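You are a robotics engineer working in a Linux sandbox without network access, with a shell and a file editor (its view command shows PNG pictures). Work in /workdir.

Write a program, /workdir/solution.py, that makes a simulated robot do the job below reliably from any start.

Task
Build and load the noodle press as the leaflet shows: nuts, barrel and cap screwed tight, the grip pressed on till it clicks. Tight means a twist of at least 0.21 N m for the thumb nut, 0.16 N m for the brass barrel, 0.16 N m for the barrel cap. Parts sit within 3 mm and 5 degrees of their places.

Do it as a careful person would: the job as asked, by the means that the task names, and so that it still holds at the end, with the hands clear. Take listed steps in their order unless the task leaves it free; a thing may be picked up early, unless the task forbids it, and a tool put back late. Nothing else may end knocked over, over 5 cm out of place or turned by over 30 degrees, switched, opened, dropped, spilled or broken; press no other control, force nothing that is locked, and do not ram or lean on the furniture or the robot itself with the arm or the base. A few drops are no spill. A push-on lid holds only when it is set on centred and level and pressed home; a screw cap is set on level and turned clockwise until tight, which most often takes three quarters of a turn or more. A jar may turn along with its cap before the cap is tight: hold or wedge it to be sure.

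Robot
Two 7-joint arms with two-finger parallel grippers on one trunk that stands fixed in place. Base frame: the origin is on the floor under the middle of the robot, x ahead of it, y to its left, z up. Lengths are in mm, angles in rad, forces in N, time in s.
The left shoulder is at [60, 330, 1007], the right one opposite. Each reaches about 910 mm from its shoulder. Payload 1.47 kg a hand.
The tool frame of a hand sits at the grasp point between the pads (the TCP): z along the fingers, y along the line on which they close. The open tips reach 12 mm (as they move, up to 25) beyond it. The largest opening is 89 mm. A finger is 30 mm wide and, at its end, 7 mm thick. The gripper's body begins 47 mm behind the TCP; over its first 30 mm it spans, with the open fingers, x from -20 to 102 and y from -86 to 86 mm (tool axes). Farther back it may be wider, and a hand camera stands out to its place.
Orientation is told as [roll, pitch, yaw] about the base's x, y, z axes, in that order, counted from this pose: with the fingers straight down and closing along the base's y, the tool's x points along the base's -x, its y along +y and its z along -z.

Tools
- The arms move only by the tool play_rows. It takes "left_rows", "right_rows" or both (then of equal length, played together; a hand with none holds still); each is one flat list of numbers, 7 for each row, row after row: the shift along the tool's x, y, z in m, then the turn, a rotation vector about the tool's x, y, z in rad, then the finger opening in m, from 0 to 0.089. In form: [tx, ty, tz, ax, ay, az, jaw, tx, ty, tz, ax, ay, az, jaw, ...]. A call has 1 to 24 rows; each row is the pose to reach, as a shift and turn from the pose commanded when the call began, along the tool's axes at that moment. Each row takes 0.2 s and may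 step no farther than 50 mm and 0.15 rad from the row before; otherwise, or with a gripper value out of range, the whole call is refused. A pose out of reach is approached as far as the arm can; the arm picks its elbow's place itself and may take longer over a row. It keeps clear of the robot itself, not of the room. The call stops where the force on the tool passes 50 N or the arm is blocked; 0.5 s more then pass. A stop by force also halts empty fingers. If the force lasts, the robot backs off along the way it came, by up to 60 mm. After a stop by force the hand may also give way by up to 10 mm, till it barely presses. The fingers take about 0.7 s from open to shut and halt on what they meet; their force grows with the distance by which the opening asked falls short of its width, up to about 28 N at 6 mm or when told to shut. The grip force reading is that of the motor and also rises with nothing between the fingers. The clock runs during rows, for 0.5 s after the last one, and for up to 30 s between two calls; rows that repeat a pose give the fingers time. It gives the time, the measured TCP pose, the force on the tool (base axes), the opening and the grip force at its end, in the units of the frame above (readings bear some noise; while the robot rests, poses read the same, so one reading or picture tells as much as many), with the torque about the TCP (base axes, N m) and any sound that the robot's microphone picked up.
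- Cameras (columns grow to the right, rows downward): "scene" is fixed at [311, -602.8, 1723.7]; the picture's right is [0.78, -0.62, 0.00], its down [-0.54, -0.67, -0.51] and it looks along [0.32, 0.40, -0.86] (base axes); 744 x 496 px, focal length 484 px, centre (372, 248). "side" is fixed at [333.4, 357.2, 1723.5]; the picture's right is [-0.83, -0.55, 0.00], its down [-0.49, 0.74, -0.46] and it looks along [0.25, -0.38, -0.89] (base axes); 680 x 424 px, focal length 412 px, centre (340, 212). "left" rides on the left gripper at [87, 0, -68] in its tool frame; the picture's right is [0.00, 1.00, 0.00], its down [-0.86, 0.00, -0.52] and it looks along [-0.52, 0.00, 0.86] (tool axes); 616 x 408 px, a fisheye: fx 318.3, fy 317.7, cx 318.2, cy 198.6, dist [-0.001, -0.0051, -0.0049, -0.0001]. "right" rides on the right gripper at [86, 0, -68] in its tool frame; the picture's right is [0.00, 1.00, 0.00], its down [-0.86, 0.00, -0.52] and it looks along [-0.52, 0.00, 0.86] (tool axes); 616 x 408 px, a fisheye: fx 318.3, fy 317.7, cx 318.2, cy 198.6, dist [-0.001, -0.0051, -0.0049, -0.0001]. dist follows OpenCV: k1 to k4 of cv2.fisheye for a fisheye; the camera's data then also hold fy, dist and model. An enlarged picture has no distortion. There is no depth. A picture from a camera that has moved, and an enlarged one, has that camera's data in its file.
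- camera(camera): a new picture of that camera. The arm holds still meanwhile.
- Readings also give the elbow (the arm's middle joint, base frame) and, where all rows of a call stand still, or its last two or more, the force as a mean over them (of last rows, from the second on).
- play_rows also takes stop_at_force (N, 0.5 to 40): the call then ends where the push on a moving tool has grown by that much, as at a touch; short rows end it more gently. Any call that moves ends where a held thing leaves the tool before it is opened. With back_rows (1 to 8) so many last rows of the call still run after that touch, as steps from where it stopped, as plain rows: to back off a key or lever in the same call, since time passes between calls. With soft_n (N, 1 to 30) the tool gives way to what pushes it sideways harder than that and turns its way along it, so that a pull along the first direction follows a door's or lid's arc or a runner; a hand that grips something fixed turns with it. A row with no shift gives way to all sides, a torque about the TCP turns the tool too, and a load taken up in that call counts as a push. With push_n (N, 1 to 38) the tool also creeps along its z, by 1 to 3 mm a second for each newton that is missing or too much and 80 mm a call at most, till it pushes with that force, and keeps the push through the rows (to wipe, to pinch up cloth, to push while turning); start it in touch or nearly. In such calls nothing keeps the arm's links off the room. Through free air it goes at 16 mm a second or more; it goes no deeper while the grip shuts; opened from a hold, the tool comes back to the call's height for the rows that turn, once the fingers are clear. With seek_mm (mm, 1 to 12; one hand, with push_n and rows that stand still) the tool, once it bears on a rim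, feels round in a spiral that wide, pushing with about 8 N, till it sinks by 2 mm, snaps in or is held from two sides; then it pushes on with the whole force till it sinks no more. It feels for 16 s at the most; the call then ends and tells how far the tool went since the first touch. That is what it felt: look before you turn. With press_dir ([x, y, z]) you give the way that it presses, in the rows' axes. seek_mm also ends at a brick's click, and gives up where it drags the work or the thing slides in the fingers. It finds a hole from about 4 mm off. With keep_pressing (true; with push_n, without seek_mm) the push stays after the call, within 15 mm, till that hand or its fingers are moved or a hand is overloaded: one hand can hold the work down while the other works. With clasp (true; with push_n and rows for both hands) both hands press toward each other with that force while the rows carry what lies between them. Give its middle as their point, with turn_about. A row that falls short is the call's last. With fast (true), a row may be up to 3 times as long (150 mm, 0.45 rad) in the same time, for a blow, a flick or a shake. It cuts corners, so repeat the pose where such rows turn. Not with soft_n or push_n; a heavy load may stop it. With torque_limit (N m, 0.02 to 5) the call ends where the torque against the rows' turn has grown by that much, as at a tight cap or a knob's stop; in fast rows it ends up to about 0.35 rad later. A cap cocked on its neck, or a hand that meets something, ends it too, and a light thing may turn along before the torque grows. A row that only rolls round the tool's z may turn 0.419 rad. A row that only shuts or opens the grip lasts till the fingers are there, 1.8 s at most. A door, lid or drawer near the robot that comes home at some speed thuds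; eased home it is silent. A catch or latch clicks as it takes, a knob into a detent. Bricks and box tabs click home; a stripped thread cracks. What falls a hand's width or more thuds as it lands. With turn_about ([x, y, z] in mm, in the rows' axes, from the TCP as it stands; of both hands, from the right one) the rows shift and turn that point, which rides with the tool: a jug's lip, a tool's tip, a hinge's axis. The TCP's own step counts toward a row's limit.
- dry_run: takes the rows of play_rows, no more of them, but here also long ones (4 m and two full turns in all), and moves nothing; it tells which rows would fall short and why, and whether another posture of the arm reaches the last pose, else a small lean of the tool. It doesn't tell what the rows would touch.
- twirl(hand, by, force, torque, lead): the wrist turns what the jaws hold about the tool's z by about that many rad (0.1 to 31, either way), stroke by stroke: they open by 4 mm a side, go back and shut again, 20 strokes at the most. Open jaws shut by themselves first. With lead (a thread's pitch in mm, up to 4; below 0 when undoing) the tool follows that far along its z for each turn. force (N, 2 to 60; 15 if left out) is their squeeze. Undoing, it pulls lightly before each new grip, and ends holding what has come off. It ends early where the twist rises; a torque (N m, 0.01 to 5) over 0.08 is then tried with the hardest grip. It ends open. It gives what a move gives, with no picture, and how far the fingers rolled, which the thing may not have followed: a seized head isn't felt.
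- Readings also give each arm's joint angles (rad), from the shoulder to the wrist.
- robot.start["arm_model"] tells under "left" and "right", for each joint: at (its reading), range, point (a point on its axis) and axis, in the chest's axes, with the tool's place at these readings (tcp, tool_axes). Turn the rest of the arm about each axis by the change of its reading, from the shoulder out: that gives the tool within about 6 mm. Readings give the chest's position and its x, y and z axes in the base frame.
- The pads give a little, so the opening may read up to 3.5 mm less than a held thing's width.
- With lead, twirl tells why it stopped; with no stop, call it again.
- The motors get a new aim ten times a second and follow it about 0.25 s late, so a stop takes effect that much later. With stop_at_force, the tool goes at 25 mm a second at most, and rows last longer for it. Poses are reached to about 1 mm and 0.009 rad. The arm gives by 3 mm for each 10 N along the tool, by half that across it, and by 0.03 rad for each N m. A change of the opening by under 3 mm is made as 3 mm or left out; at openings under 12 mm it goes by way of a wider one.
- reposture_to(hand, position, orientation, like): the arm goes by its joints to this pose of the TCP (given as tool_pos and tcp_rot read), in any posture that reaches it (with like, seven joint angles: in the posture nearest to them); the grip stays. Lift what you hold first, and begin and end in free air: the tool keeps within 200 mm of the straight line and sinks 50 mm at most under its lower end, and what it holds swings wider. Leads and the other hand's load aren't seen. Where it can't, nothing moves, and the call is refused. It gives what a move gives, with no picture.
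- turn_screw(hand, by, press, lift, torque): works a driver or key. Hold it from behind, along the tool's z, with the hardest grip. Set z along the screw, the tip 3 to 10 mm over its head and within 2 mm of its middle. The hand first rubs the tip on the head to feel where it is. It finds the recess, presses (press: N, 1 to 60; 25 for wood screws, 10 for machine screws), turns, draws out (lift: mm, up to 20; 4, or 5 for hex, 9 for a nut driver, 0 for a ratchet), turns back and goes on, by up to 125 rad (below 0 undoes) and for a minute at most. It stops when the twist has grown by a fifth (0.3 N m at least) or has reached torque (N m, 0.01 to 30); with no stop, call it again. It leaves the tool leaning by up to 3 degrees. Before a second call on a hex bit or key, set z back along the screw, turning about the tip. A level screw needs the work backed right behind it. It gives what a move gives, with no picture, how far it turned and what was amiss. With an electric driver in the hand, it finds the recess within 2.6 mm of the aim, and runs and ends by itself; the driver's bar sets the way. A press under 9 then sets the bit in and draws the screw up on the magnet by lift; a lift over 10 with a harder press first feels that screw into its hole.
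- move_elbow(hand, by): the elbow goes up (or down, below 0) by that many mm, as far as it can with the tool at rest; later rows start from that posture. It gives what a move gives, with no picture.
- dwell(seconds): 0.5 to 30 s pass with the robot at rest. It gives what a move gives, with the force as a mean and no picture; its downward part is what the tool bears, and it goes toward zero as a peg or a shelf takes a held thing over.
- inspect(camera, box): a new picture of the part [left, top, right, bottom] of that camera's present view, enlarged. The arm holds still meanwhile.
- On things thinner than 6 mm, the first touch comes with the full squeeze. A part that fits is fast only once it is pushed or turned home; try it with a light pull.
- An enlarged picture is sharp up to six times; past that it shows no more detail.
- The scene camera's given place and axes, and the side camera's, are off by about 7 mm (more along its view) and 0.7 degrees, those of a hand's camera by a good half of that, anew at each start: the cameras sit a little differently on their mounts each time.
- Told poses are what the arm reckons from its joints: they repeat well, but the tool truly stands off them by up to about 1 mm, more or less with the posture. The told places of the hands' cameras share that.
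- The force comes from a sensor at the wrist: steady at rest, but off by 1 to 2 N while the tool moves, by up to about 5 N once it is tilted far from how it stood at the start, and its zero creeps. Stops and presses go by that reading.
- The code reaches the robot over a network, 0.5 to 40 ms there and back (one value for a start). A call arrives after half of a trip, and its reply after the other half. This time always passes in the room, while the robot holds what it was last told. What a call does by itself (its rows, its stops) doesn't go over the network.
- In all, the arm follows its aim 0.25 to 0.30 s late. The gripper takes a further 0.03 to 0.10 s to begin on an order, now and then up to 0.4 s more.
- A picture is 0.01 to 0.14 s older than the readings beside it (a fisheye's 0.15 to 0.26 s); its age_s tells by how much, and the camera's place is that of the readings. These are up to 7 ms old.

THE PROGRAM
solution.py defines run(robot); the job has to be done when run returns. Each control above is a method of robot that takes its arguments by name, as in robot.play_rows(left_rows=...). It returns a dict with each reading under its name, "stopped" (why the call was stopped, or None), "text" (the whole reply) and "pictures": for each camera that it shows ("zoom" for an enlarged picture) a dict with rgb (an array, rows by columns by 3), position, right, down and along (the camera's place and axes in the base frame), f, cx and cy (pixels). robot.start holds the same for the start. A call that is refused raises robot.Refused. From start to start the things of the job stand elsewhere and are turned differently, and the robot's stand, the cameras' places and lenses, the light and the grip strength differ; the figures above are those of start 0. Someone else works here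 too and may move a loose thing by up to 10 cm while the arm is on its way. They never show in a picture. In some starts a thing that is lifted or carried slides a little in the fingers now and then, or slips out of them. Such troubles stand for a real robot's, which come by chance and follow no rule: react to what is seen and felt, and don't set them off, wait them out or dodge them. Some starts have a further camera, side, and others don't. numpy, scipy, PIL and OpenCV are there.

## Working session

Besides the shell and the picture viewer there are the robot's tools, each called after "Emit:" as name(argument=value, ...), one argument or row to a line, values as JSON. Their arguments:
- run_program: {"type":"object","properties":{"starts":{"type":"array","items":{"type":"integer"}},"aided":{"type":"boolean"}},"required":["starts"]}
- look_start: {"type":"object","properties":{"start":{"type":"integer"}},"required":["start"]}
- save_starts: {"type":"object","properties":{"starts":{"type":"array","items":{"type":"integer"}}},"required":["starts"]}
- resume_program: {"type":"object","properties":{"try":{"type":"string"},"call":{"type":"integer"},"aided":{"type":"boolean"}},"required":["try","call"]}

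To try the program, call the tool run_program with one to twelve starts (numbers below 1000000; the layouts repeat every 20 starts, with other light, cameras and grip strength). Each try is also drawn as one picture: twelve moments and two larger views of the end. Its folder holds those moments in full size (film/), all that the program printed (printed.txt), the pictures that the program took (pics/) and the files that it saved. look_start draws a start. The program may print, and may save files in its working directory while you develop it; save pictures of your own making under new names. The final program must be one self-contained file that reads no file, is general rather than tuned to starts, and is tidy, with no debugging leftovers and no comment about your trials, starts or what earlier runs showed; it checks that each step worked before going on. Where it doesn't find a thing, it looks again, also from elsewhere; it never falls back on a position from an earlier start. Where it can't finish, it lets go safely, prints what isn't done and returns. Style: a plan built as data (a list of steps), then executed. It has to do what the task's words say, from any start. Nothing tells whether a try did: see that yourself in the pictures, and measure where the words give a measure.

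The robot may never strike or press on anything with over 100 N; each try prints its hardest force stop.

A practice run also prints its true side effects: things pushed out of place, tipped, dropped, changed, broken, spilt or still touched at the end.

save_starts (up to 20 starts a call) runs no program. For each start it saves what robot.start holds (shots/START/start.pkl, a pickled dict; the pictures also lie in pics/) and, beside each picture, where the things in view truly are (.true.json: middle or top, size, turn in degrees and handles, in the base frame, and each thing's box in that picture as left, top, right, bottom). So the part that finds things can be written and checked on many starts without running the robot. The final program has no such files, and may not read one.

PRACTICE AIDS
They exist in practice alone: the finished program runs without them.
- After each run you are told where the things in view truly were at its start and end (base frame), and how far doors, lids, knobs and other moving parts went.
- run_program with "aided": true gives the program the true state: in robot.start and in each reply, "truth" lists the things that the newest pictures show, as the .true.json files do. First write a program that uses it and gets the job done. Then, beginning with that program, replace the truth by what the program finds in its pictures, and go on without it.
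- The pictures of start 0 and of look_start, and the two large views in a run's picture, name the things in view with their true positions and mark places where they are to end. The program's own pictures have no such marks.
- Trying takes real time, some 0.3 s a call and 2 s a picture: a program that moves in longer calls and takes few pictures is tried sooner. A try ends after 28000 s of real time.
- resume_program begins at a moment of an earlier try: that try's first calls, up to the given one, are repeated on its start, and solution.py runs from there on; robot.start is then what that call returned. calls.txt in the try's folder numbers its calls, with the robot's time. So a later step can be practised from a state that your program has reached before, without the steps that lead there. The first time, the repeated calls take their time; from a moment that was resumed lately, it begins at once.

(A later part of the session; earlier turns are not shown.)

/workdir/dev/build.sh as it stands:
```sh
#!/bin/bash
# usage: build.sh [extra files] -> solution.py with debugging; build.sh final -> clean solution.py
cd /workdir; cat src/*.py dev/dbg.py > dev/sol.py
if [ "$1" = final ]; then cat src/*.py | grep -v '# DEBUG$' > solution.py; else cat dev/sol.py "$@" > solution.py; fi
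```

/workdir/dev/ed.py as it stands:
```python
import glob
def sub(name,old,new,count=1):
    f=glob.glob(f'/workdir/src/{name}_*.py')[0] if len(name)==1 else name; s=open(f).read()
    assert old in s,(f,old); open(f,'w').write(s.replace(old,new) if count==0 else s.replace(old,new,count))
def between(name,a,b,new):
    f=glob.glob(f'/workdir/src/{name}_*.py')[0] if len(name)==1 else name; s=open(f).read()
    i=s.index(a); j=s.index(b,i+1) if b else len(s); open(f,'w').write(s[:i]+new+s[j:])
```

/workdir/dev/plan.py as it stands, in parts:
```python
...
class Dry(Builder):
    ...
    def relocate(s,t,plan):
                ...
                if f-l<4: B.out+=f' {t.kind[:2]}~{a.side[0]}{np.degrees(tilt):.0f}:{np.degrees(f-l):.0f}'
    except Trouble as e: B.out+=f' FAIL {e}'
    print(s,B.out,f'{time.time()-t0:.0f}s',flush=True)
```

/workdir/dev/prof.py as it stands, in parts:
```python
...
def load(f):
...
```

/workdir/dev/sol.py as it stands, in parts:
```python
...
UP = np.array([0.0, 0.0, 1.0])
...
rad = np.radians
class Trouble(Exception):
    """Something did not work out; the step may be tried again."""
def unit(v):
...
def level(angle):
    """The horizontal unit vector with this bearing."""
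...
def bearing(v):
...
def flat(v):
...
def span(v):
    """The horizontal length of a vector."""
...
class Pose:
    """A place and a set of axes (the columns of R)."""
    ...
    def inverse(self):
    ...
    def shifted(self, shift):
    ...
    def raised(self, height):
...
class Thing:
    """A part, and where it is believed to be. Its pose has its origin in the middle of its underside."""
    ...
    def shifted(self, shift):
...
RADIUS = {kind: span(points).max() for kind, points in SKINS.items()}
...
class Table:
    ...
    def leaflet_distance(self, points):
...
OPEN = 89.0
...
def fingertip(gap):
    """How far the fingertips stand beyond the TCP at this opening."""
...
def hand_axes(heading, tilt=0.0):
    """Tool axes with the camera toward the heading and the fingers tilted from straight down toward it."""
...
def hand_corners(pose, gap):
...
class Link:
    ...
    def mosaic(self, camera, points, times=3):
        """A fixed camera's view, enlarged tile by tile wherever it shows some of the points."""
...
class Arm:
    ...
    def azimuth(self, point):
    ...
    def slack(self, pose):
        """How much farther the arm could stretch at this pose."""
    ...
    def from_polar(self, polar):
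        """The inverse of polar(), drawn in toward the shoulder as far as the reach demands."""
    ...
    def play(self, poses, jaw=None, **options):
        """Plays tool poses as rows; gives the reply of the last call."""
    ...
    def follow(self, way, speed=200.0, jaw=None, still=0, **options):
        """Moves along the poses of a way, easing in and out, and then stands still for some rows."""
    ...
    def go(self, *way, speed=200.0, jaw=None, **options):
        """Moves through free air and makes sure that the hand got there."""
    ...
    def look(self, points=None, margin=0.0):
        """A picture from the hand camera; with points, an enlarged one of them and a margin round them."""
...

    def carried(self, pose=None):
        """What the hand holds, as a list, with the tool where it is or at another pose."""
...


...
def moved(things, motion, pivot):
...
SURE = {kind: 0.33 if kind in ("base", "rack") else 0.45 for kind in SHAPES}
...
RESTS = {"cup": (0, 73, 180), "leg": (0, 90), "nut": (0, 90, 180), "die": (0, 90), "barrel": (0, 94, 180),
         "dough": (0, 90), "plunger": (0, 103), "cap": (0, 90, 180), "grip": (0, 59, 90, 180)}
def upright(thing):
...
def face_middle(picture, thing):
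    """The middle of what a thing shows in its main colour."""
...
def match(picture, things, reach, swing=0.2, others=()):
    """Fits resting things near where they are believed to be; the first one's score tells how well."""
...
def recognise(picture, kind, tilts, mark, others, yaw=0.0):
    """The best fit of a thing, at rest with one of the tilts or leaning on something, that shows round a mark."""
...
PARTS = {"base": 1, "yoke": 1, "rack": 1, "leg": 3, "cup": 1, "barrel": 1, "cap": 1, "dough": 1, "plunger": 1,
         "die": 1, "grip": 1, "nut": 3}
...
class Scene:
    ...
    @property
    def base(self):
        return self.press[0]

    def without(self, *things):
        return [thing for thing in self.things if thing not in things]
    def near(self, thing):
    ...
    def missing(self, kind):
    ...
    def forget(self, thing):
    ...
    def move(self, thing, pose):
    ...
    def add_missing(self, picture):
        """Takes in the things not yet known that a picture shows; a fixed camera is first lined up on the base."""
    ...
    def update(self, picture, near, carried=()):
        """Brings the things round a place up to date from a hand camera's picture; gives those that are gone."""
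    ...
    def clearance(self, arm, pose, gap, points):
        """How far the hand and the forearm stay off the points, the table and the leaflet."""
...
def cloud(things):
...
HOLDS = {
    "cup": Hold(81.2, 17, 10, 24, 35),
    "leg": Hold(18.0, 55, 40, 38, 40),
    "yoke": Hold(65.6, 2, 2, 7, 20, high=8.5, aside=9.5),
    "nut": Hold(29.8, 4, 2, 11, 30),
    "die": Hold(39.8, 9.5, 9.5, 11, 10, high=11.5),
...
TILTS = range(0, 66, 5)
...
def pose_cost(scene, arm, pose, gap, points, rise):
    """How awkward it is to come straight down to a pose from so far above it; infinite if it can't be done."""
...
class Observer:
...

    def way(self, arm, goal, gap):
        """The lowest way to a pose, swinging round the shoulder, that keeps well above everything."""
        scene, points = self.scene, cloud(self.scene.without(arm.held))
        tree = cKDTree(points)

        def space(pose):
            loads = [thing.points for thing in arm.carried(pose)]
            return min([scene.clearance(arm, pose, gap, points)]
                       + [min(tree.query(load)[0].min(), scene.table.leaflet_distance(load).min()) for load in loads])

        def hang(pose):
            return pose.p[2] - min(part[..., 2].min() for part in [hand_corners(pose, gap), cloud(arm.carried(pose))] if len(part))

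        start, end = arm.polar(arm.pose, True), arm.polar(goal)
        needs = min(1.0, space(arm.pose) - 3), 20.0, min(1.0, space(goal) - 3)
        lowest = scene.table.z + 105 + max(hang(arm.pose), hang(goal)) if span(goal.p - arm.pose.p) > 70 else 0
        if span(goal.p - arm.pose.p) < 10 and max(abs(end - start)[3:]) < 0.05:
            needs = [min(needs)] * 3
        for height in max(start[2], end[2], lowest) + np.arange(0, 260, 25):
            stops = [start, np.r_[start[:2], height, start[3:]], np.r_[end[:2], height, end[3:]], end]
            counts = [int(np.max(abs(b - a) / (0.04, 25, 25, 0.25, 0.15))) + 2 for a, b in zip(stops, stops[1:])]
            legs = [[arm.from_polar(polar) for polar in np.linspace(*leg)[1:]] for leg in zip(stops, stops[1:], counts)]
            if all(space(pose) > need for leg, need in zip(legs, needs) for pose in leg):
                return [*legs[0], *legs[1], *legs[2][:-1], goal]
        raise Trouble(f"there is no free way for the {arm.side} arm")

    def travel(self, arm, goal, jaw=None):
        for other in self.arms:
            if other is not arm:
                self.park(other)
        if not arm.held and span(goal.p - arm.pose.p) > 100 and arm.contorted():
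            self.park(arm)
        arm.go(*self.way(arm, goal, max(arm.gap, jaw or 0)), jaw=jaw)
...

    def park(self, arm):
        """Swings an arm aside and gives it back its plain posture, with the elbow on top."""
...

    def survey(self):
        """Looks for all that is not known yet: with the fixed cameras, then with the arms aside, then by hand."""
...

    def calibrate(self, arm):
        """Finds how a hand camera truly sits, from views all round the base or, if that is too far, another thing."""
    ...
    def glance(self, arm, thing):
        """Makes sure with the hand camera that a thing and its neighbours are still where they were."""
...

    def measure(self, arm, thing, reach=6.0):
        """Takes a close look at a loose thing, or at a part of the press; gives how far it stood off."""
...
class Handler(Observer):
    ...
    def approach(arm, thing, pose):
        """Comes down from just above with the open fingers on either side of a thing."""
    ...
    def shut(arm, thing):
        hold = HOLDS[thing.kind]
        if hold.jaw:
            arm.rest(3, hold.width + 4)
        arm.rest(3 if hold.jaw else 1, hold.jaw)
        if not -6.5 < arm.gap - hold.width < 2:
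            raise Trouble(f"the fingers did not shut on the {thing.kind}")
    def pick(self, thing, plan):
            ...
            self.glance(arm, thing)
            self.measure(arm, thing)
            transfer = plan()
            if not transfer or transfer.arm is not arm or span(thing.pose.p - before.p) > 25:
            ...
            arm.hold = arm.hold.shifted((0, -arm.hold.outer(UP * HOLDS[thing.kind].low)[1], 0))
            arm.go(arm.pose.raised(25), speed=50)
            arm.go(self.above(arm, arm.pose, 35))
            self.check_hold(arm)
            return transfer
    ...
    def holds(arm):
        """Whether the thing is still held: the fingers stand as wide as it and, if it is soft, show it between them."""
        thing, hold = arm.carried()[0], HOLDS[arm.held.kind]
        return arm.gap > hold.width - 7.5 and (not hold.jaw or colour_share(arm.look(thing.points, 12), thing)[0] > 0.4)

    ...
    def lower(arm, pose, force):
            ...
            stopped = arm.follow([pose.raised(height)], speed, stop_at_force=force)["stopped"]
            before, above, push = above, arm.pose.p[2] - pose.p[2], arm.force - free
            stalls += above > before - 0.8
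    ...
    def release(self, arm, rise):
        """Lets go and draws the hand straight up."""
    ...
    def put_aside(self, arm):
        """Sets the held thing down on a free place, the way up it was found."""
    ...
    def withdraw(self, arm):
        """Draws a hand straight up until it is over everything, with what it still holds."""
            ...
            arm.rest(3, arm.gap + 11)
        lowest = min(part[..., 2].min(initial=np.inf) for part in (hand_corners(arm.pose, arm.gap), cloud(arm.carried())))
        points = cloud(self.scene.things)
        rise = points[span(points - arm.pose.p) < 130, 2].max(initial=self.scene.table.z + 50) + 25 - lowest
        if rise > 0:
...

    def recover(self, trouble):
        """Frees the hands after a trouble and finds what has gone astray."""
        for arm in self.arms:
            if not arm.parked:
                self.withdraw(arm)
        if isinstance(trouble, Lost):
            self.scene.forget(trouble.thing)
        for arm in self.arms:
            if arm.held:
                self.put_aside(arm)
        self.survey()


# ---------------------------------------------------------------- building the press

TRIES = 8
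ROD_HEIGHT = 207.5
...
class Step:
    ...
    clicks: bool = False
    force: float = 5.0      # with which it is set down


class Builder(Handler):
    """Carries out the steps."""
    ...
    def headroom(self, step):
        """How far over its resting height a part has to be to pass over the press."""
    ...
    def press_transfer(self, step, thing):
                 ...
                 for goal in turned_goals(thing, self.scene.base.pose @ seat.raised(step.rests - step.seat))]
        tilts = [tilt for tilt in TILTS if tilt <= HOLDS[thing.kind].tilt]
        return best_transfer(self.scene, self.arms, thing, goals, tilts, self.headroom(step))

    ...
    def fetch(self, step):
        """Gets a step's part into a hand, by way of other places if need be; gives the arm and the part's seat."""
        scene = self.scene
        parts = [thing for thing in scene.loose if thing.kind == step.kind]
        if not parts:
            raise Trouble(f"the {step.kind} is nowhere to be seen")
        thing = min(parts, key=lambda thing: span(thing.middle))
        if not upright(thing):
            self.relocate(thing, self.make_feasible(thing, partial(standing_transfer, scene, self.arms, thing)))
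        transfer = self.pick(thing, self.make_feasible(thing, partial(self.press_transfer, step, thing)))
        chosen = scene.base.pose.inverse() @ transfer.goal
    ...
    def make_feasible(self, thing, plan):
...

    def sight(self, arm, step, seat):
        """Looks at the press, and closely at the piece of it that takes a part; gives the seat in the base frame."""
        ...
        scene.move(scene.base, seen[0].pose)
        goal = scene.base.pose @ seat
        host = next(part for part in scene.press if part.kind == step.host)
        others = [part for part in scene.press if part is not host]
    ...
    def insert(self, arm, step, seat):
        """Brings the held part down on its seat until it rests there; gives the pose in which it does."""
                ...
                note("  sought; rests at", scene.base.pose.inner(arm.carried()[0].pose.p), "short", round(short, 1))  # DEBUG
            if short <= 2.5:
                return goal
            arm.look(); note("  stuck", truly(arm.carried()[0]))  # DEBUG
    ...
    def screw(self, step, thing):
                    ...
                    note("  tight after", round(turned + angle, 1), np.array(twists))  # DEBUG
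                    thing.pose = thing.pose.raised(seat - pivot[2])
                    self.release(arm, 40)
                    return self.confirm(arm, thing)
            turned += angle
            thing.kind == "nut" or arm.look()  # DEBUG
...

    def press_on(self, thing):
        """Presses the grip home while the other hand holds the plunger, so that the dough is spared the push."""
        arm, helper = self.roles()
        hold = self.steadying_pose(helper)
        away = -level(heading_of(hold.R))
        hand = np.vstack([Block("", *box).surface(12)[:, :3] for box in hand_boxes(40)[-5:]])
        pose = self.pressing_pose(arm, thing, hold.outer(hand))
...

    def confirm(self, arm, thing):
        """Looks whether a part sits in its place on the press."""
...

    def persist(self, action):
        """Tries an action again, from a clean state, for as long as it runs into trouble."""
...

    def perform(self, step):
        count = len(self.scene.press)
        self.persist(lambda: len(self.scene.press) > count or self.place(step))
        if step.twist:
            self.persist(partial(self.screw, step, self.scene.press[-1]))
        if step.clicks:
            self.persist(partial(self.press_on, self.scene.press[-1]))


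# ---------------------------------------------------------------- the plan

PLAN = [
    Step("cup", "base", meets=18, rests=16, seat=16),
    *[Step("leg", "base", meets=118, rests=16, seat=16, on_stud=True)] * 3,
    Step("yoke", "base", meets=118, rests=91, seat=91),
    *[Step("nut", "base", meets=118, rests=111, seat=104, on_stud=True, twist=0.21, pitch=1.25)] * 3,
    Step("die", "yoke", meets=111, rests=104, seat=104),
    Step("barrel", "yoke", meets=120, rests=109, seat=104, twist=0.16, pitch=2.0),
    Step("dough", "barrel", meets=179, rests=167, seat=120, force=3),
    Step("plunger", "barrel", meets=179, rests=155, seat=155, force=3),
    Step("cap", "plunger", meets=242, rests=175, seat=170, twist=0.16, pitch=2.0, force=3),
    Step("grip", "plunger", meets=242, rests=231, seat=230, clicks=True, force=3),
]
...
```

```bash
cd /workdir/dev; export OMP_NUM_THREADS=1; python - <<'E'
from ed import *
between('i','    def way(self','    def travel(', '''    def way(self, arm, goal, gap):
        """The lowest way to a pose, swinging round the shoulder, that keeps well clear of everything.

        A load climbs gently from where the hand has just looked; farther off, things may have been moved.
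        """
        scene, points = self.scene, cloud(self.scene.things)
        tree = cKDTree(points)

        def space(pose):
            loads = [thing.points for thing in arm.carried(pose)]
            return min([scene.clearance(arm, pose, gap, points), arm.lowest(pose, gap) - scene.table.z]
                       + [min(tree.query(load)[0].min(), scene.table.leaflet_distance(load).min()) for load in loads])

        def stop(share, height):
            polar = start + min(share, 1) * (end - start)
            return np.r_[polar[:2], height, polar[3:]]

        start, end, distance = arm.polar(arm.pose, True), arm.polar(goal), span(goal.p - arm.pose.p)
        needs = min(1.0, space(arm.pose) - 3), 20.0, 20.0, min(1.0, space(goal) - 3)
        hang = max(pose.p[2] - arm.lowest(pose, gap) for pose in (arm.pose, goal))
        if distance < 10 and max(abs(end - start)[3:]) < 0.05:
            needs = [min(needs)] * 4
        for height in max(start[2], end[2], (scene.table.z + 105 + hang) * (distance > 70)) + np.arange(0, 260, 25):
            for foot in [*np.arange(start[2] if arm.held else height, height, 25), height]:
                stops = [start, stop(0, foot), stop(2 * (height - foot) / (distance + 1), height), stop(1, height), end]
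                counts = [int(np.max(abs(b - a) / (0.04, 25, 25, 0.25, 0.15))) + 2 for a, b in zip(stops, stops[1:])]
                legs = [[arm.from_polar(polar) for polar in np.linspace(*leg)[1:]] for leg in zip(stops, stops[1:], counts)]
                if all(space(pose) > need for leg, need in zip(legs, needs) for pose in leg):
                    return [*itertools.chain(*legs)][:-1] + [goal]
        raise Trouble(f"there is no free way for the {arm.side} arm")

''')
between('i','    def survey(self','    def calibrate(', '''    def nearest_arm(self, place):
        return min(self.arms, key=lambda arm: span(place - arm.shoulder))

    def hover(self, arm, place, swing=0.0):
        """Brings a hand camera over a place; tells whether there is room for that."""
        scene, points = self.scene, cloud(self.scene.things)
        height = points[span(points - place) < 170, 2].max(initial=scene.table.z + 90) + 60
        pose = arm.from_polar([arm.azimuth(place), max(span(place - arm.shoulder), 300), height, swing, 0])
        if room := scene.clearance(arm, pose, OPEN, points) > 20:
            self.travel(arm, pose, OPEN)
        return room

    def survey(self, near=UP):
        """Looks for all that is not known yet: with the fixed cameras, then by hand, beginning near a place."""
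        scene, table = self.scene, self.scene.table
        top, spots = (table.place(*np.meshgrid(depths, np.arange(table.ends[0] + step / 2, table.ends[1], step))).reshape(-1, 3)
                      for depths, step in ((np.arange(10, 480, 30), 30), ([80, 220, 350], 170)))

        def pictures():
            for arm in sorted(self.arms, key=lambda arm: arm.parked):
                self.park(arm)
            yield from (self.link.mosaic(camera, np.vstack([top, top + 80 * UP])) for camera in self.cameras)
            for spot in sorted(spots, key=lambda spot: span(spot - near)):
                arm = self.nearest_arm(spot)
                if span(spot - arm.shoulder) < 850 and self.hover(arm, spot):
                    yield arm.look()

        views = pictures()
        while any(scene.missing(kind) for kind in PARTS) and (picture := next(views, None)):
            scene.add_missing(picture)
            keep("survey", picture, scene.things)  # DEBUG

''')
sub('i','''    def measure(self, arm''','''    def examine(self, arm, thing):
        """Takes a close look at which way up a thing lies."""
        scene = self.scene
        picture, others = arm.look(thing.points, 25), scene.near(thing)
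        known = match(picture, [thing], 6, 0.1, others)[0]
        seen = recognise(picture, thing.kind, RESTS[thing.kind], face_middle(picture, known), others, bearing(thing.axis))
        note("  examine", thing.kind, round(known.score, 2), round(seen.score, 2), round(np.degrees(seen.tilt)), truly(seen))  # DEBUG
        keep("examine", picture, [seen], others)  # DEBUG
        if seen.score > max(1.15 * known.score, 0.7 * SURE[thing.kind]):
            thing.pose = seen.pose

    def measure(self, arm''')
sub('d','''    def carried(self, pose=None):''','''    def lowest(self, pose, gap):
        """The height of the lowest point of the hand and its load."""
        return min([hand_corners(pose, gap)[..., 2].min(), *(thing.bottom for thing in self.carried(pose))])

    def carried(self, pose=None):''')
sub('g','''    def base(self):
''','''    def base(self):
        if not self.press:
            raise Trouble("the base is nowhere to be seen")
''')
sub('j','''        hold = HOLDS[thing.kind]
        if hold.jaw:''','''        hold = HOLDS[thing.kind]
        spread = 0 if upright(thing) else 0.15 * hold.width
        if hold.jaw:''')
sub('j','if not -6.5 < arm.gap - hold.width < 2:','if not -6.5 - spread < arm.gap - hold.width < 2 + spread:')
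sub('j','''            self.measure(arm, thing)
''','''            if thing.kind in self.scene.tumbled:
                self.examine(arm, thing)
            self.measure(arm, thing)
''')
sub('j','''            arm.go(arm.pose.raised(25), speed=50)
            arm.go(self.above(arm, arm.pose, 35))
''','''            arm.go(arm.pose.raised(35), speed=50)
''')
sub('j','''the fingers stand as wide as it and''','''the fingers stand apart and''')
sub('j','arm.gap > hold.width - 7.5 and','arm.gap > 0.45 * hold.width and')
sub('j','''            before, above, push = above''','''            if "left the tool" in str(stopped):
                raise Trouble(f"the {arm.held.kind} slipped out of the fingers")
            before, above, push = above''')
sub('j','''        lowest = min(part[..., 2].min(initial=np.inf) for part in (hand_corners(arm.pose, arm.gap), cloud(arm.carried())))
        points = cloud(self.scene.things)
''','''        points, lowest = cloud(self.scene.things), arm.lowest(arm.pose, arm.gap)
''')
between('j','    def recover(self',None,'''    def recover(self, trouble):
        """Frees the hands after a trouble and finds what has gone astray."""
        scene, place = self.scene, min(self.arms, key=lambda arm: arm.parked).pose.p
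        for arm in self.arms:
            if not arm.parked:
                self.withdraw(arm)
        if isinstance(trouble, Lost):
            scene.forget(trouble.thing)
        for arm in self.arms:
            if arm.held:
                self.put_aside(arm)
        scene.tumbled.update(kind for kind in RESTS if scene.missing(kind))
        self.survey(place)


''')
# building
sub('k','''    force: float = 5.0      # with which it is set down
''','''    force: float = 5.0      # with which it is set down
    shows: float = 0.5      # the least score with which a picture shows it in its place
    play: float = 5.0       # how far off its place a picture may show it
''')
sub('k','''        tilts = [tilt for tilt in TILTS if tilt <= HOLDS[thing.kind].tilt]
''','''        tilts = [tilt for tilt in TILTS if tilt <= HOLDS[thing.kind].tilt and upright(thing)]
''')
sub('k','''        thing = min(parts, key=lambda thing: span(thing.middle))
        if not upright(thing):
            self.relocate(thing, self.make_feasible(thing, partial(standing_transfer, scene, self.arms, thing)))
''','''        thing = min(parts, key=lambda thing: (span(thing.middle - scene.base.middle) > 130, span(thing.middle)))
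        for _ in range(3):
            if not upright(thing):
                self.relocate(thing, self.make_feasible(thing, partial(righting_transfer, scene, self.arms, thing)))
''')
between('k','    def sight(self','        goal = scene.base.pose @ seat\n        host','''    def locate_press(self, arm, cover):
        """Takes a close look at where the press stands behind the things that cover it."""
        scene = self.scene
        picture = arm.look(cloud(scene.press), 6)
        seen = match(picture, scene.press, 6, 0.04, cover)
        note("  press", (seen[0].middle - scene.base.middle)[:2], round(seen[0].score, 2), round(np.degrees(bearing(seen[0].pose.R[:, 0])) - 90, 1), truly(seen[0]))  # DEBUG
        keep("press", picture, seen, cover)  # DEBUG
        if seen[0].score > 0.6 * SURE["base"]:
            scene.move(scene.base, seen[0].pose)

    def sight(self, arm, step, seat):
        """Looks at the press, and closely at the piece of it that takes a part; gives the seat in the base frame."""
        scene = self.scene
        self.glance(arm, scene.base)
        self.locate_press(arm, arm.carried())
''')
sub('k','''            if short <= 2.5:
''','''            if short <= 2.5 and (short > -4 or attempt or HOLDS[step.kind].jaw):
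''')
sub('k','''                    thing.pose = thing.pose.raised(seat - pivot[2])
                    self.release(arm, 40)
                    return self.confirm(arm, thing)
''','''                    if along(angle).p[2] - start.p[2] + pivot[2] > seat + 3:
                        arm.play([along(a) for a in np.linspace(angle, 0, int(angle / 0.13) + 2)])
                        raise Trouble(f"the {thing.kind} binds before it is down")
                    self.release(arm, 40)
                    self.scene.press.remove(thing)
                    return self.confirm(arm, step, [thing.pose.raised(seat - pivot[2])])
''')
between('k','    def confirm(self','    def persist(','''    def confirm(self, arm, step, poses):
        """Looks, from several sides if need be, for a part at one of its poses; then it belongs to the press."""
        scene, astray = self.scene, []
        seats = [scene.base.pose.inverse() @ pose for pose in poses]
        for swing, seat in itertools.product((0, 90, -90) if arm.parked else (None, 0, 90, -90), seats):
            thing = Thing(step.kind, scene.base.pose @ seat)
            if swing is None or self.hover(arm, thing.middle, rad(swing)):
                self.locate_press(arm, [thing])
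                thing.pose = scene.base.pose @ seat
                picture = arm.look(thing.points, 10)
                seen = match(picture, [thing], 4, 0.05, scene.near(thing))[0]
                note("  confirm", thing.kind, (seen.middle - thing.middle)[:2], round(seen.score, 2), truly(thing))  # DEBUG
                keep("confirm", picture, [seen], scene.near(thing))  # DEBUG
                if seen.score > step.shows:
                    if span(seen.middle - thing.middle) < step.play:
                        return scene.press.append(thing)
                    astray = [seen]
        scene.loose += astray
        raise Trouble(f"the {step.kind} {'does not sit in its place' if astray else 'is nowhere to be seen'}")

    def place(self, step):
        """Puts a step's part on the press; one that is missing from the table may have fallen into its place."""
        scene, rise = self.scene, self.headroom(step)
        sinks = 0 if step.twist else step.rests - step.seat
        if scene.missing(step.kind):
            arm = self.nearest_arm(scene.base.middle)
            poses = [scene.base.pose @ seat.raised(step.rests - step.seat) for seat in self.seats(step)]
            self.park(arm)
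        else:
            arm, seat = self.fetch(step)
            poses = [self.insert(arm, step, seat)]
            self.release(arm, rise)
        self.confirm(arm, step, [pose.raised(-sinks) for pose in poses])

''')
sub('k','''        parts = [thing for thing in scene.loose if thing.kind == step.kind]
        if not parts:
            raise Trouble(f"the {step.kind} is nowhere to be seen")
''','''        parts = [thing for thing in scene.loose if thing.kind == step.kind]
''')
between('k','    def perform(self',None,'''    def perform(self, step):
        """Carries out a step, going on after a trouble from as far as it got."""
        press, count = self.scene.press, len(self.scene.press)

        def attempt():
            if len(press) == count:
                self.place(step)
            if step.twist:
                self.screw(step, press[-1])
            if step.clicks:
                self.press_on(press[-1])

        self.persist(attempt)


''')
sub('k','''    def press_on(self, thing):''','''    def draw_near(self, arm, helper, distance):
        """Slides the press toward the helper, with the back of a finger on the rim of the base."""
        scene, base = self.scene, self.scene.base
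        points, loose, options = cloud(scene.press), cloud(scene.loose), []
        points = np.vstack([points[points[:, 2] > base.pose.p[2] + 17], loose])
        for aside, side in itertools.product(rad(np.arange(-35, 36, 5)), (-1, 1)):
            course = level(bearing(helper.shoulder - base.middle) + aside)
            shift = distance / np.cos(aside) * course
            touch = Pose(base.pose.p - (RADIUS["base"] + OPEN / 2 + 8) * course + UP * (3 + fingertip(OPEN)),
                         hand_axes(bearing(course) + side * np.pi / 2))
            if span(loose - base.middle - shift).min(initial=np.inf) > RADIUS["base"] + 6:
                cost = sum(pose_cost(scene, arm, touch.shifted(-back * course), OPEN, points, 60) for back in (0, 12))
                options.append((cost + 2 * span(shift), touch.shifted(-12 * course), touch.shifted(shift)))
        cost, start, end = min(options, key=lambda option: option[0], default=[np.inf] * 3)
        if cost == np.inf:
            raise Trouble("the press cannot be brought within reach of both hands")
        note("draw near", round(distance), round(cost), end.p - start.p)  # DEBUG
        self.travel(arm, start.raised(25), OPEN)
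        self.approach(arm, base, start)
        arm.follow([end], 25, still=2, stop_at_force=35)
        back = -12 * unit(end.p - start.p)
        note("  pushed", arm.pose.p - end.p, arm.force)  # DEBUG
        scene.move(base, base.pose.shifted(flat(arm.pose.p - start.p + back)))
        arm.go(arm.pose.shifted(back), speed=50)
        self.hover(arm, base.middle)
        self.glance(arm, base)
        self.locate_press(arm, [])

    def press_on(self, thing):''')
sub('k','''        arm, helper = self.roles()
''','''        arm, helper = self.roles()
        if (slack := helper.slack(self.steadying_pose(helper))) < 1:
            self.draw_near(arm, helper, 5 - slack)
''')
sub('l','rests=16, seat=16),','rests=16, seat=16, shows=0.3, play=2.2),')
sub('l','rests=91, seat=91),','rests=91, seat=91, shows=0.3),')
sub('l','seat=104, twist=0.16, pitch=2.0),','seat=104, twist=0.16, pitch=2.0, shows=0.3),')
sub('l','seat=155, force=3),','seat=155, force=3, shows=0.4),')
sub('l','clicks=True, force=3),','clicks=True, force=3, shows=0.3),')
sub('/workdir/dev/plan.py','''    except Trouble as e''','''        a,h=B.roles(); sl=h.slack(B.steadying_pose(h))
        if sl<1:
            B.out+=f' slack {sl:.0f}'; DBG.quiet=False; DBG.file=sys.stdout
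            try: B.draw_near(a,h,5-sl)
            except AttributeError: pass
            DBG.quiet=True
    except Trouble as e''')
E
./build.sh; time python plan.py 0 1 2 3 4 5 6 7 8 9 10 11 12 13 14 15 16 17 18 19
```

```text
0  | le:l20/34 le:l30/45 nu:l25/25 nu:l25/30 nu~r20:140 [ ba:r0/59(sw-19,-99)ba] [ ba:r50/55(sw101,30)ba] [ gr:r30/37gr] 20s
1  | [ ba:r0/60(sw63,99)ba] [ ba:r50/55(sw-103,-29)ba] 22s
2  [ ca:r25/159ca] | cu:r5/28 le:l25/39 le:l35/49 nu~r10:140 [ ba:r0/59(sw25,99)ba] [ ba:r50/55(sw-102,-30)ba] 24s
3  | le:l25/38 nu~r10:120 nu:r30/38 [ ba:r50/55(sw-92,-30)ba] 16s
4  | [ cu:r20/37cu] le:l25/39 nu:l25/25 nu~r30:140 [ ba:r0/59(sw-28,-81)ba] [ ba:r50/55(sw-99,-50)ba] ba~r10:160 ca~r10:140 27s
5  | [ cu:r30/48cu] le:l15/28 le:l30/44 nu~r20:140 [ ba:r0/59(sw25,99)ba] [ ba:r50/55(sw-103,-30)ba] [ do:l45/61do] 31s
6  [ do:r40/102do] | le:l15/28 le:l25/39 nu~r20:140 [ ba:r0/60(sw-61,-81)ba] [ ba:r50/55(sw-103,-30)ba] pl:r25/28 24s
7  | le:l15/28 le:l30/44 nu~r20:100 [ ba:r0/59(sw26,99)ba] [ ba:r50/54(sw-98,-30)ba] ca~r10:140 24s
8  | [ cu:r35/56cu] le:l25/39 le:l35/49 [ nu:r40/58nu] nu~r10:140 [ ba:r0/61(sw80,99)ba] [ ba:r50/55(sw-103,-30)ba] do:r30/36 ca:r20/28 25s
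9  | [ cu:r20/38cu] [ yo:l30/50yo] [ ba:r0/60(sw-66,-99)ba] [ ba:r50/55(sw103,30)ba] pl:r35/37 23s
10  [ di:r40/95di] | le:l25/39 le:l35/49 nu~r10:140 [ ba:r20/82(sw-78,107)ba] [ ba:r50/54(sw-99,-30)ba] 23s
11  | [ cu:l35/58cu] le:l20/34 nu~r20:140 [ ba:r0/57(sw2,-81)ba] [ ba:r50/55(sw-102,-30)ba] 25s
12  | [ cu:r30/49cu] le:l25/39 nu:l20/25 nu~r20:100 [ ba:r0/61(sw59,-99)ba] [ ba:r50/55(sw101,48)ba] [ do:l45/58do] [ ca:r30/51ca] 27s
13  | [ cu:r30/54cu] le:l25/39 nu:l25/26 [ ba:r0/64(sw-23,-99)ba] [ ba:r50/55(sw103,30)ba] do:r25/36 20s
[0 0s] draw near 39 82 [-15.77  48.65   0.  ]
14  | [ ba:r0/59(sw-15,99)ba] [ ba:r50/55(sw-103,-29)ba] slack -34 20s
15  | cu:r5/26 le:l30/45 [ yo:l20/39yo] nu~l10:120 nu~r20:120 [ ba:r50/55(sw89,30)ba] ba~r10:140 [ ca:r40/74ca] ca~r30:160 26s
16  | cu:r20/71 le:l15/28 nu:l25/25 nu~r10:160 [ ba:r0/60(sw-27,99)ba] [ ba:r50/56(sw-98,-71)ba] pl:r35/36 16s
[0 0s] draw near 29 66 [-1.13 43.66  0.  ]
17  | [ ba:r50/59(sw-94,-29)ba] slack -24 17s
18  | le:l15/28 le:l30/44 nu~r20:140 [ nu:l40/50nu] [ ba:r50/54(sw72,30)ba] ca:r20/63 19s
19  [ do:r35/110do] | [ cu:r30/49cu] le:r25/39 le:l25/39 nu~r10:140 [ ba:r0/60(sw60,99)ba] [ ba:r50/55(sw-99,-30)ba] 26s
real	7m34.183s
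user	7m33.722s
sys	0m0.232s
```

```bash
cd /workdir/dev; export OMP_NUM_THREADS=1; python - <<'E'
from ed import *
sub('k','itertools.product((0, 90, -90) if arm.parked else (None, 0, 90, -90), seats)','itertools.product((None, 0, 90, -90), seats)')
sub('k','''            self.park(arm)
        else:''','''            self.hover(arm, scene.base.middle)
        else:''')
E
./build.sh; cd ..; python -c "import solution"; python -m pyflakes solution.py 2>&1 | head
```

```text
python3.13: No module named pyflakes
```

Emit:
run_program(
  starts=[114,117,102,108],
  aided=true,
)

```text
start 114: the program ran to its end; ended at 1524 s after 853 calls; force stops 0; side effects: none; picture: runs/024_start114/film.png
truly, at the start (base frame, mm): press base middle [503.0, -505.0, 799.0], turned 129.0 degrees; catching cup middle [383.0, -658.0, 756.0], turned 10.0 degrees; press yoke middle [721.0, -385.0, 750.0], turned 131.0 degrees; press leg middle [656.0, -116.0, 787.0], turned -133.0 degrees; press leg middle [693.0, -149.0, 787.0], turned -133.0 degrees; press leg middle [730.0, -183.0, 787.0], turned -133.0 degrees; noodle die middle [113.0, -659.0, 748.0], turned 97.0 degrees; dough roll middle [303.0, -741.0, 757.0], turned 37.0 degrees; press plunger middle [430.0, -795.0, 783.0], turned -76.0 degrees; thumb nut middle [600.0, -287.0, 748.0], turned 39.0 degrees; thumb nut middle [788.0, -283.0, 748.0], turned 30.0 degrees; thumb nut middle [470.0, -334.0, 748.0], turned 140.0 degrees; brass barrel middle [307.0, -539.0, 767.0], turned -56.0 degrees; barrel cap middle [196.0, -745.0, 748.0], turned -141.0 degrees; plunger grip middle [350.0, -380.0, 755.0], turned 35.0 degrees
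truly, at the end (base frame, mm): press base middle [498.0, -498.0, 799.0], turned 125.0 degrees; catching cup middle [499.0, -497.0, 772.0], turned -23.0 degrees; press yoke middle [484.0, -508.0, 841.0], turned 125.0 degrees; press leg middle [439.0, -539.0, 793.0], turned -143.0 degrees; press leg middle [491.0, -426.0, 793.0], turned -110.0 degrees; press leg middle [565.0, -528.0, 793.0], turned 174.0 degrees; noodle die middle [499.0, -497.0, 852.0], turned 146.0 degrees; dough roll middle [500.0, -496.0, 878.0], turned 79.0 degrees; press plunger middle [499.0, -498.0, 939.0], turned -32.0 degrees; thumb nut middle [492.0, -426.0, 852.0], turned 1.0 degrees; thumb nut middle [564.0, -528.0, 852.0], turned -17.0 degrees; thumb nut middle [440.0, -540.0, 852.0], turned 97.0 degrees; brass barrel middle [499.0, -497.0, 882.0], turned 125.0 degrees; barrel cap middle [499.0, -497.0, 918.0], turned 78.0 degrees; plunger grip middle [499.0, -498.0, 987.0], turned -43.0 degrees
trouble: the left arm did not arrive: it fell short
trouble: the left arm did not arrive: it fell short
trouble: the left arm did not arrive: it fell short
trouble: the left arm did not arrive: it fell short
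trouble: the left arm did not arrive: it fell short
trouble: the left arm did not arrive: it fell short
trouble: the left arm did not arrive: it fell short
trouble: the left arm did not arrive: it fell short
Stopped because the left arm did not arrive: it fell short. Not done: grip.

start 117: the program ran to its end; ended at 1473 s after 837 calls; force stops 0; side effects: none; picture: runs/024_start117/film.png
truly, at the start (base frame, mm): press base middle [477.0, -507.0, 799.0], turned -138.0 degrees; catching cup middle [608.0, -611.0, 756.0], turned 139.0 degrees; press yoke middle [663.0, -354.0, 750.0], turned -84.0 degrees; press leg middle [741.0, -168.0, 787.0], turned -155.0 degrees; press leg middle [762.0, -214.0, 787.0], turned -155.0 degrees; press leg middle [783.0, -259.0, 787.0], turned -155.0 degrees; noodle die middle [332.0, -626.0, 748.0], turned -155.0 degrees; dough roll middle [271.0, -701.0, 757.0], turned -19.0 degrees; press plunger middle [360.0, -431.0, 783.0], turned -49.0 degrees; thumb nut middle [505.0, -311.0, 748.0], turned -8.0 degrees; thumb nut middle [572.0, -243.0, 748.0], turned -12.0 degrees; thumb nut middle [624.0, -197.0, 748.0], turned 44.0 degrees; brass barrel middle [152.0, -777.0, 767.0], turned 34.0 degrees; barrel cap middle [503.0, -713.0, 748.0], turned -24.0 degrees; plunger grip middle [236.0, -634.0, 755.0], turned 48.0 degrees
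truly, at the end (base frame, mm): press base middle [476.0, -505.0, 799.0], turned -141.0 degrees; catching cup middle [476.0, -505.0, 772.0], turned -57.0 degrees; press yoke middle [487.0, -520.0, 841.0], turned -141.0 degrees; press leg middle [501.0, -439.0, 793.0], turned -136.0 degrees; press leg middle [521.0, -561.0, 793.0], turned -140.0 degrees; press leg middle [404.0, -517.0, 793.0], turned -180.0 degrees; noodle die middle [476.0, -506.0, 852.0], turned 164.0 degrees; dough roll middle [474.0, -506.0, 921.0], turned 20.0 degrees; press plunger middle [370.0, -724.0, 783.0], turned -95.0 degrees; thumb nut middle [501.0, -438.0, 852.0], turned -64.0 degrees; thumb nut middle [521.0, -561.0, 852.0], turned -66.0 degrees; thumb nut middle [405.0, -517.0, 852.0], turned -25.0 degrees; brass barrel middle [476.0, -506.0, 882.0], turned 116.0 degrees; barrel cap middle [503.0, -713.0, 748.0], turned -24.0 degrees; plunger grip middle [236.0, -634.0, 755.0], turned 48.0 degrees
trouble: the right arm did not arrive: stopped in row 5 (right hand): the held thing left the tool; the commanded pose is now the measured one
trouble: the dough is nowhere to be seen
trouble: the dough is not where it was
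trouble: the dough is not where it was
trouble: the dough is not where it was
trouble: the dough is not where it was
trouble: the dough is not where it was
trouble: the dough is not where it was
trouble: the dough is not where it was
Stopped because the dough is not where it was. Not done: dough, plunger, cap, grip.

start 102: the program ran to its end; ended at 1070 s after 608 calls; force stops 0; side effects: none; picture: runs/024_start102/film.png
truly, at the start (base frame, mm): press base middle [675.0, -150.0, 799.0], turned -90.0 degrees; catching cup middle [794.0, -339.0, 756.0], turned -130.0 degrees; press yoke middle [703.0, 67.0, 750.0], turned -81.0 degrees; press leg middle [616.0, 245.0, 787.0], turned -80.0 degrees; press leg middle [665.0, 253.0, 787.0], turned -80.0 degrees; press leg middle [714.0, 262.0, 787.0], turned -80.0 degrees; noodle die middle [543.0, -101.0, 748.0], turned -107.0 degrees; dough roll middle [789.0, -450.0, 757.0], turned -126.0 degrees; press plunger middle [534.0, -304.0, 783.0], turned 137.0 degrees; thumb nut middle [549.0, 51.0, 748.0], turned -28.0 degrees; thumb nut middle [544.0, 109.0, 748.0], turned 155.0 degrees; thumb nut middle [517.0, 251.0, 748.0], turned -116.0 degrees; brass barrel middle [602.0, -467.0, 767.0], turned 11.0 degrees; barrel cap middle [826.0, -140.0, 748.0], turned -158.0 degrees; plunger grip middle [649.0, -596.0, 755.0], turned 130.0 degrees
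truly, at the end (base frame, mm): press base middle [673.0, -153.0, 799.0], turned -91.0 degrees; catching cup middle [673.0, -154.0, 772.0], turned -68.0 degrees; press yoke middle [692.0, -153.0, 841.0], turned -91.0 degrees; press leg middle [638.0, -90.0, 793.0], turned -107.0 degrees; press leg middle [636.0, -214.0, 793.0], turned -159.0 degrees; press leg middle [745.0, -155.0, 793.0], turned -61.0 degrees; noodle die middle [674.0, -154.0, 852.0], turned -35.0 degrees; dough roll middle [674.0, -151.0, 878.0], turned -103.0 degrees; press plunger middle [674.0, -154.0, 939.0], turned 145.0 degrees; thumb nut middle [636.0, -214.0, 852.0], turned -90.0 degrees; thumb nut middle [638.0, -90.0, 852.0], turned 123.0 degrees; thumb nut middle [745.0, -154.0, 852.0], turned -157.0 degrees; brass barrel middle [674.0, -153.0, 882.0], turned 172.0 degrees; barrel cap middle [826.0, -140.0, 748.0], turned -158.0 degrees; plunger grip middle [649.0, -596.0, 755.0], turned 130.0 degrees; green cruet middle [140.0, -910.0, 797.0], turned -180.0 degrees
trouble: the cap cannot be taken where it lies
trouble: the cap cannot be taken where it lies
trouble: the cap cannot be taken where it lies
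trouble: the cap cannot be taken where it lies
trouble: the cap cannot be taken where it lies
trouble: the cap cannot be taken where it lies
trouble: the cap cannot be taken where it lies
trouble: the cap cannot be taken where it lies
trouble: the cap cannot be taken where it lies
Stopped because the cap cannot be taken where it lies. Not done: cap, grip.

start 108: the program ran to its end; ended at 1318 s after 786 calls; force stops 0; side effects: none; picture: runs/024_start108/film.png
truly, at the start (base frame, mm): press base middle [675.0, -150.0, 799.0], turned -90.0 degrees; catching cup middle [865.0, -168.0, 756.0], turned 13.0 degrees; press yoke middle [698.0, 58.0, 750.0], turned -138.0 degrees; press leg middle [618.0, 233.0, 787.0], turned -106.0 degrees; press leg middle [666.0, 220.0, 787.0], turned -106.0 degrees; press leg middle [714.0, 206.0, 787.0], turned -106.0 degrees; noodle die middle [565.0, -329.0, 748.0], turned -130.0 degrees; dough roll middle [889.0, -281.0, 757.0], turned 161.0 degrees; press plunger middle [543.0, -534.0, 783.0], turned -85.0 degrees; thumb nut middle [529.0, -226.0, 748.0], turned -148.0 degrees; thumb nut middle [531.0, 34.0, 748.0], turned 40.0 degrees; thumb nut middle [868.0, -79.0, 748.0], turned 75.0 degrees; brass barrel middle [639.0, -443.0, 767.0], turned 70.0 degrees; barrel cap middle [805.0, -550.0, 748.0], turned 84.0 degrees; plunger grip middle [730.0, -367.0, 755.0], turned -36.0 degrees; peg board middle [666.0, 220.0, 754.0], turned -106.0 degrees
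truly, at the end (base frame, mm): press base middle [675.0, -150.0, 799.0], turned -90.0 degrees; catching cup middle [675.0, -152.0, 772.0], turned 96.0 degrees; press yoke middle [693.0, -151.0, 841.0], turned -90.0 degrees; press leg middle [639.0, -88.0, 793.0], turned -141.0 degrees; press leg middle [638.0, -212.0, 793.0], turned -110.0 degrees; press leg middle [747.0, -150.0, 793.0], turned -90.0 degrees; noodle die middle [675.0, -151.0, 852.0], turned -117.0 degrees; dough roll middle [673.0, -151.0, 878.0], turned 164.0 degrees; press plunger middle [675.0, -150.0, 939.0], turned -40.0 degrees; thumb nut middle [639.0, -88.0, 852.0], turned -165.0 degrees; thumb nut middle [639.0, -212.0, 852.0], turned 1.0 degrees; thumb nut middle [747.0, -150.0, 852.0], turned 35.0 degrees; brass barrel middle [675.0, -151.0, 882.0], turned 175.0 degrees; barrel cap middle [675.0, -151.0, 918.0], turned -57.0 degrees; plunger grip middle [675.0, -150.0, 986.0], turned -14.0 degrees; green cruet middle [140.0, -910.0, 797.0], turned -180.0 degrees
trouble: the left arm did not arrive: stopped in row 5 (left hand): the held thing left the tool; the commanded pose is now the measured one
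```

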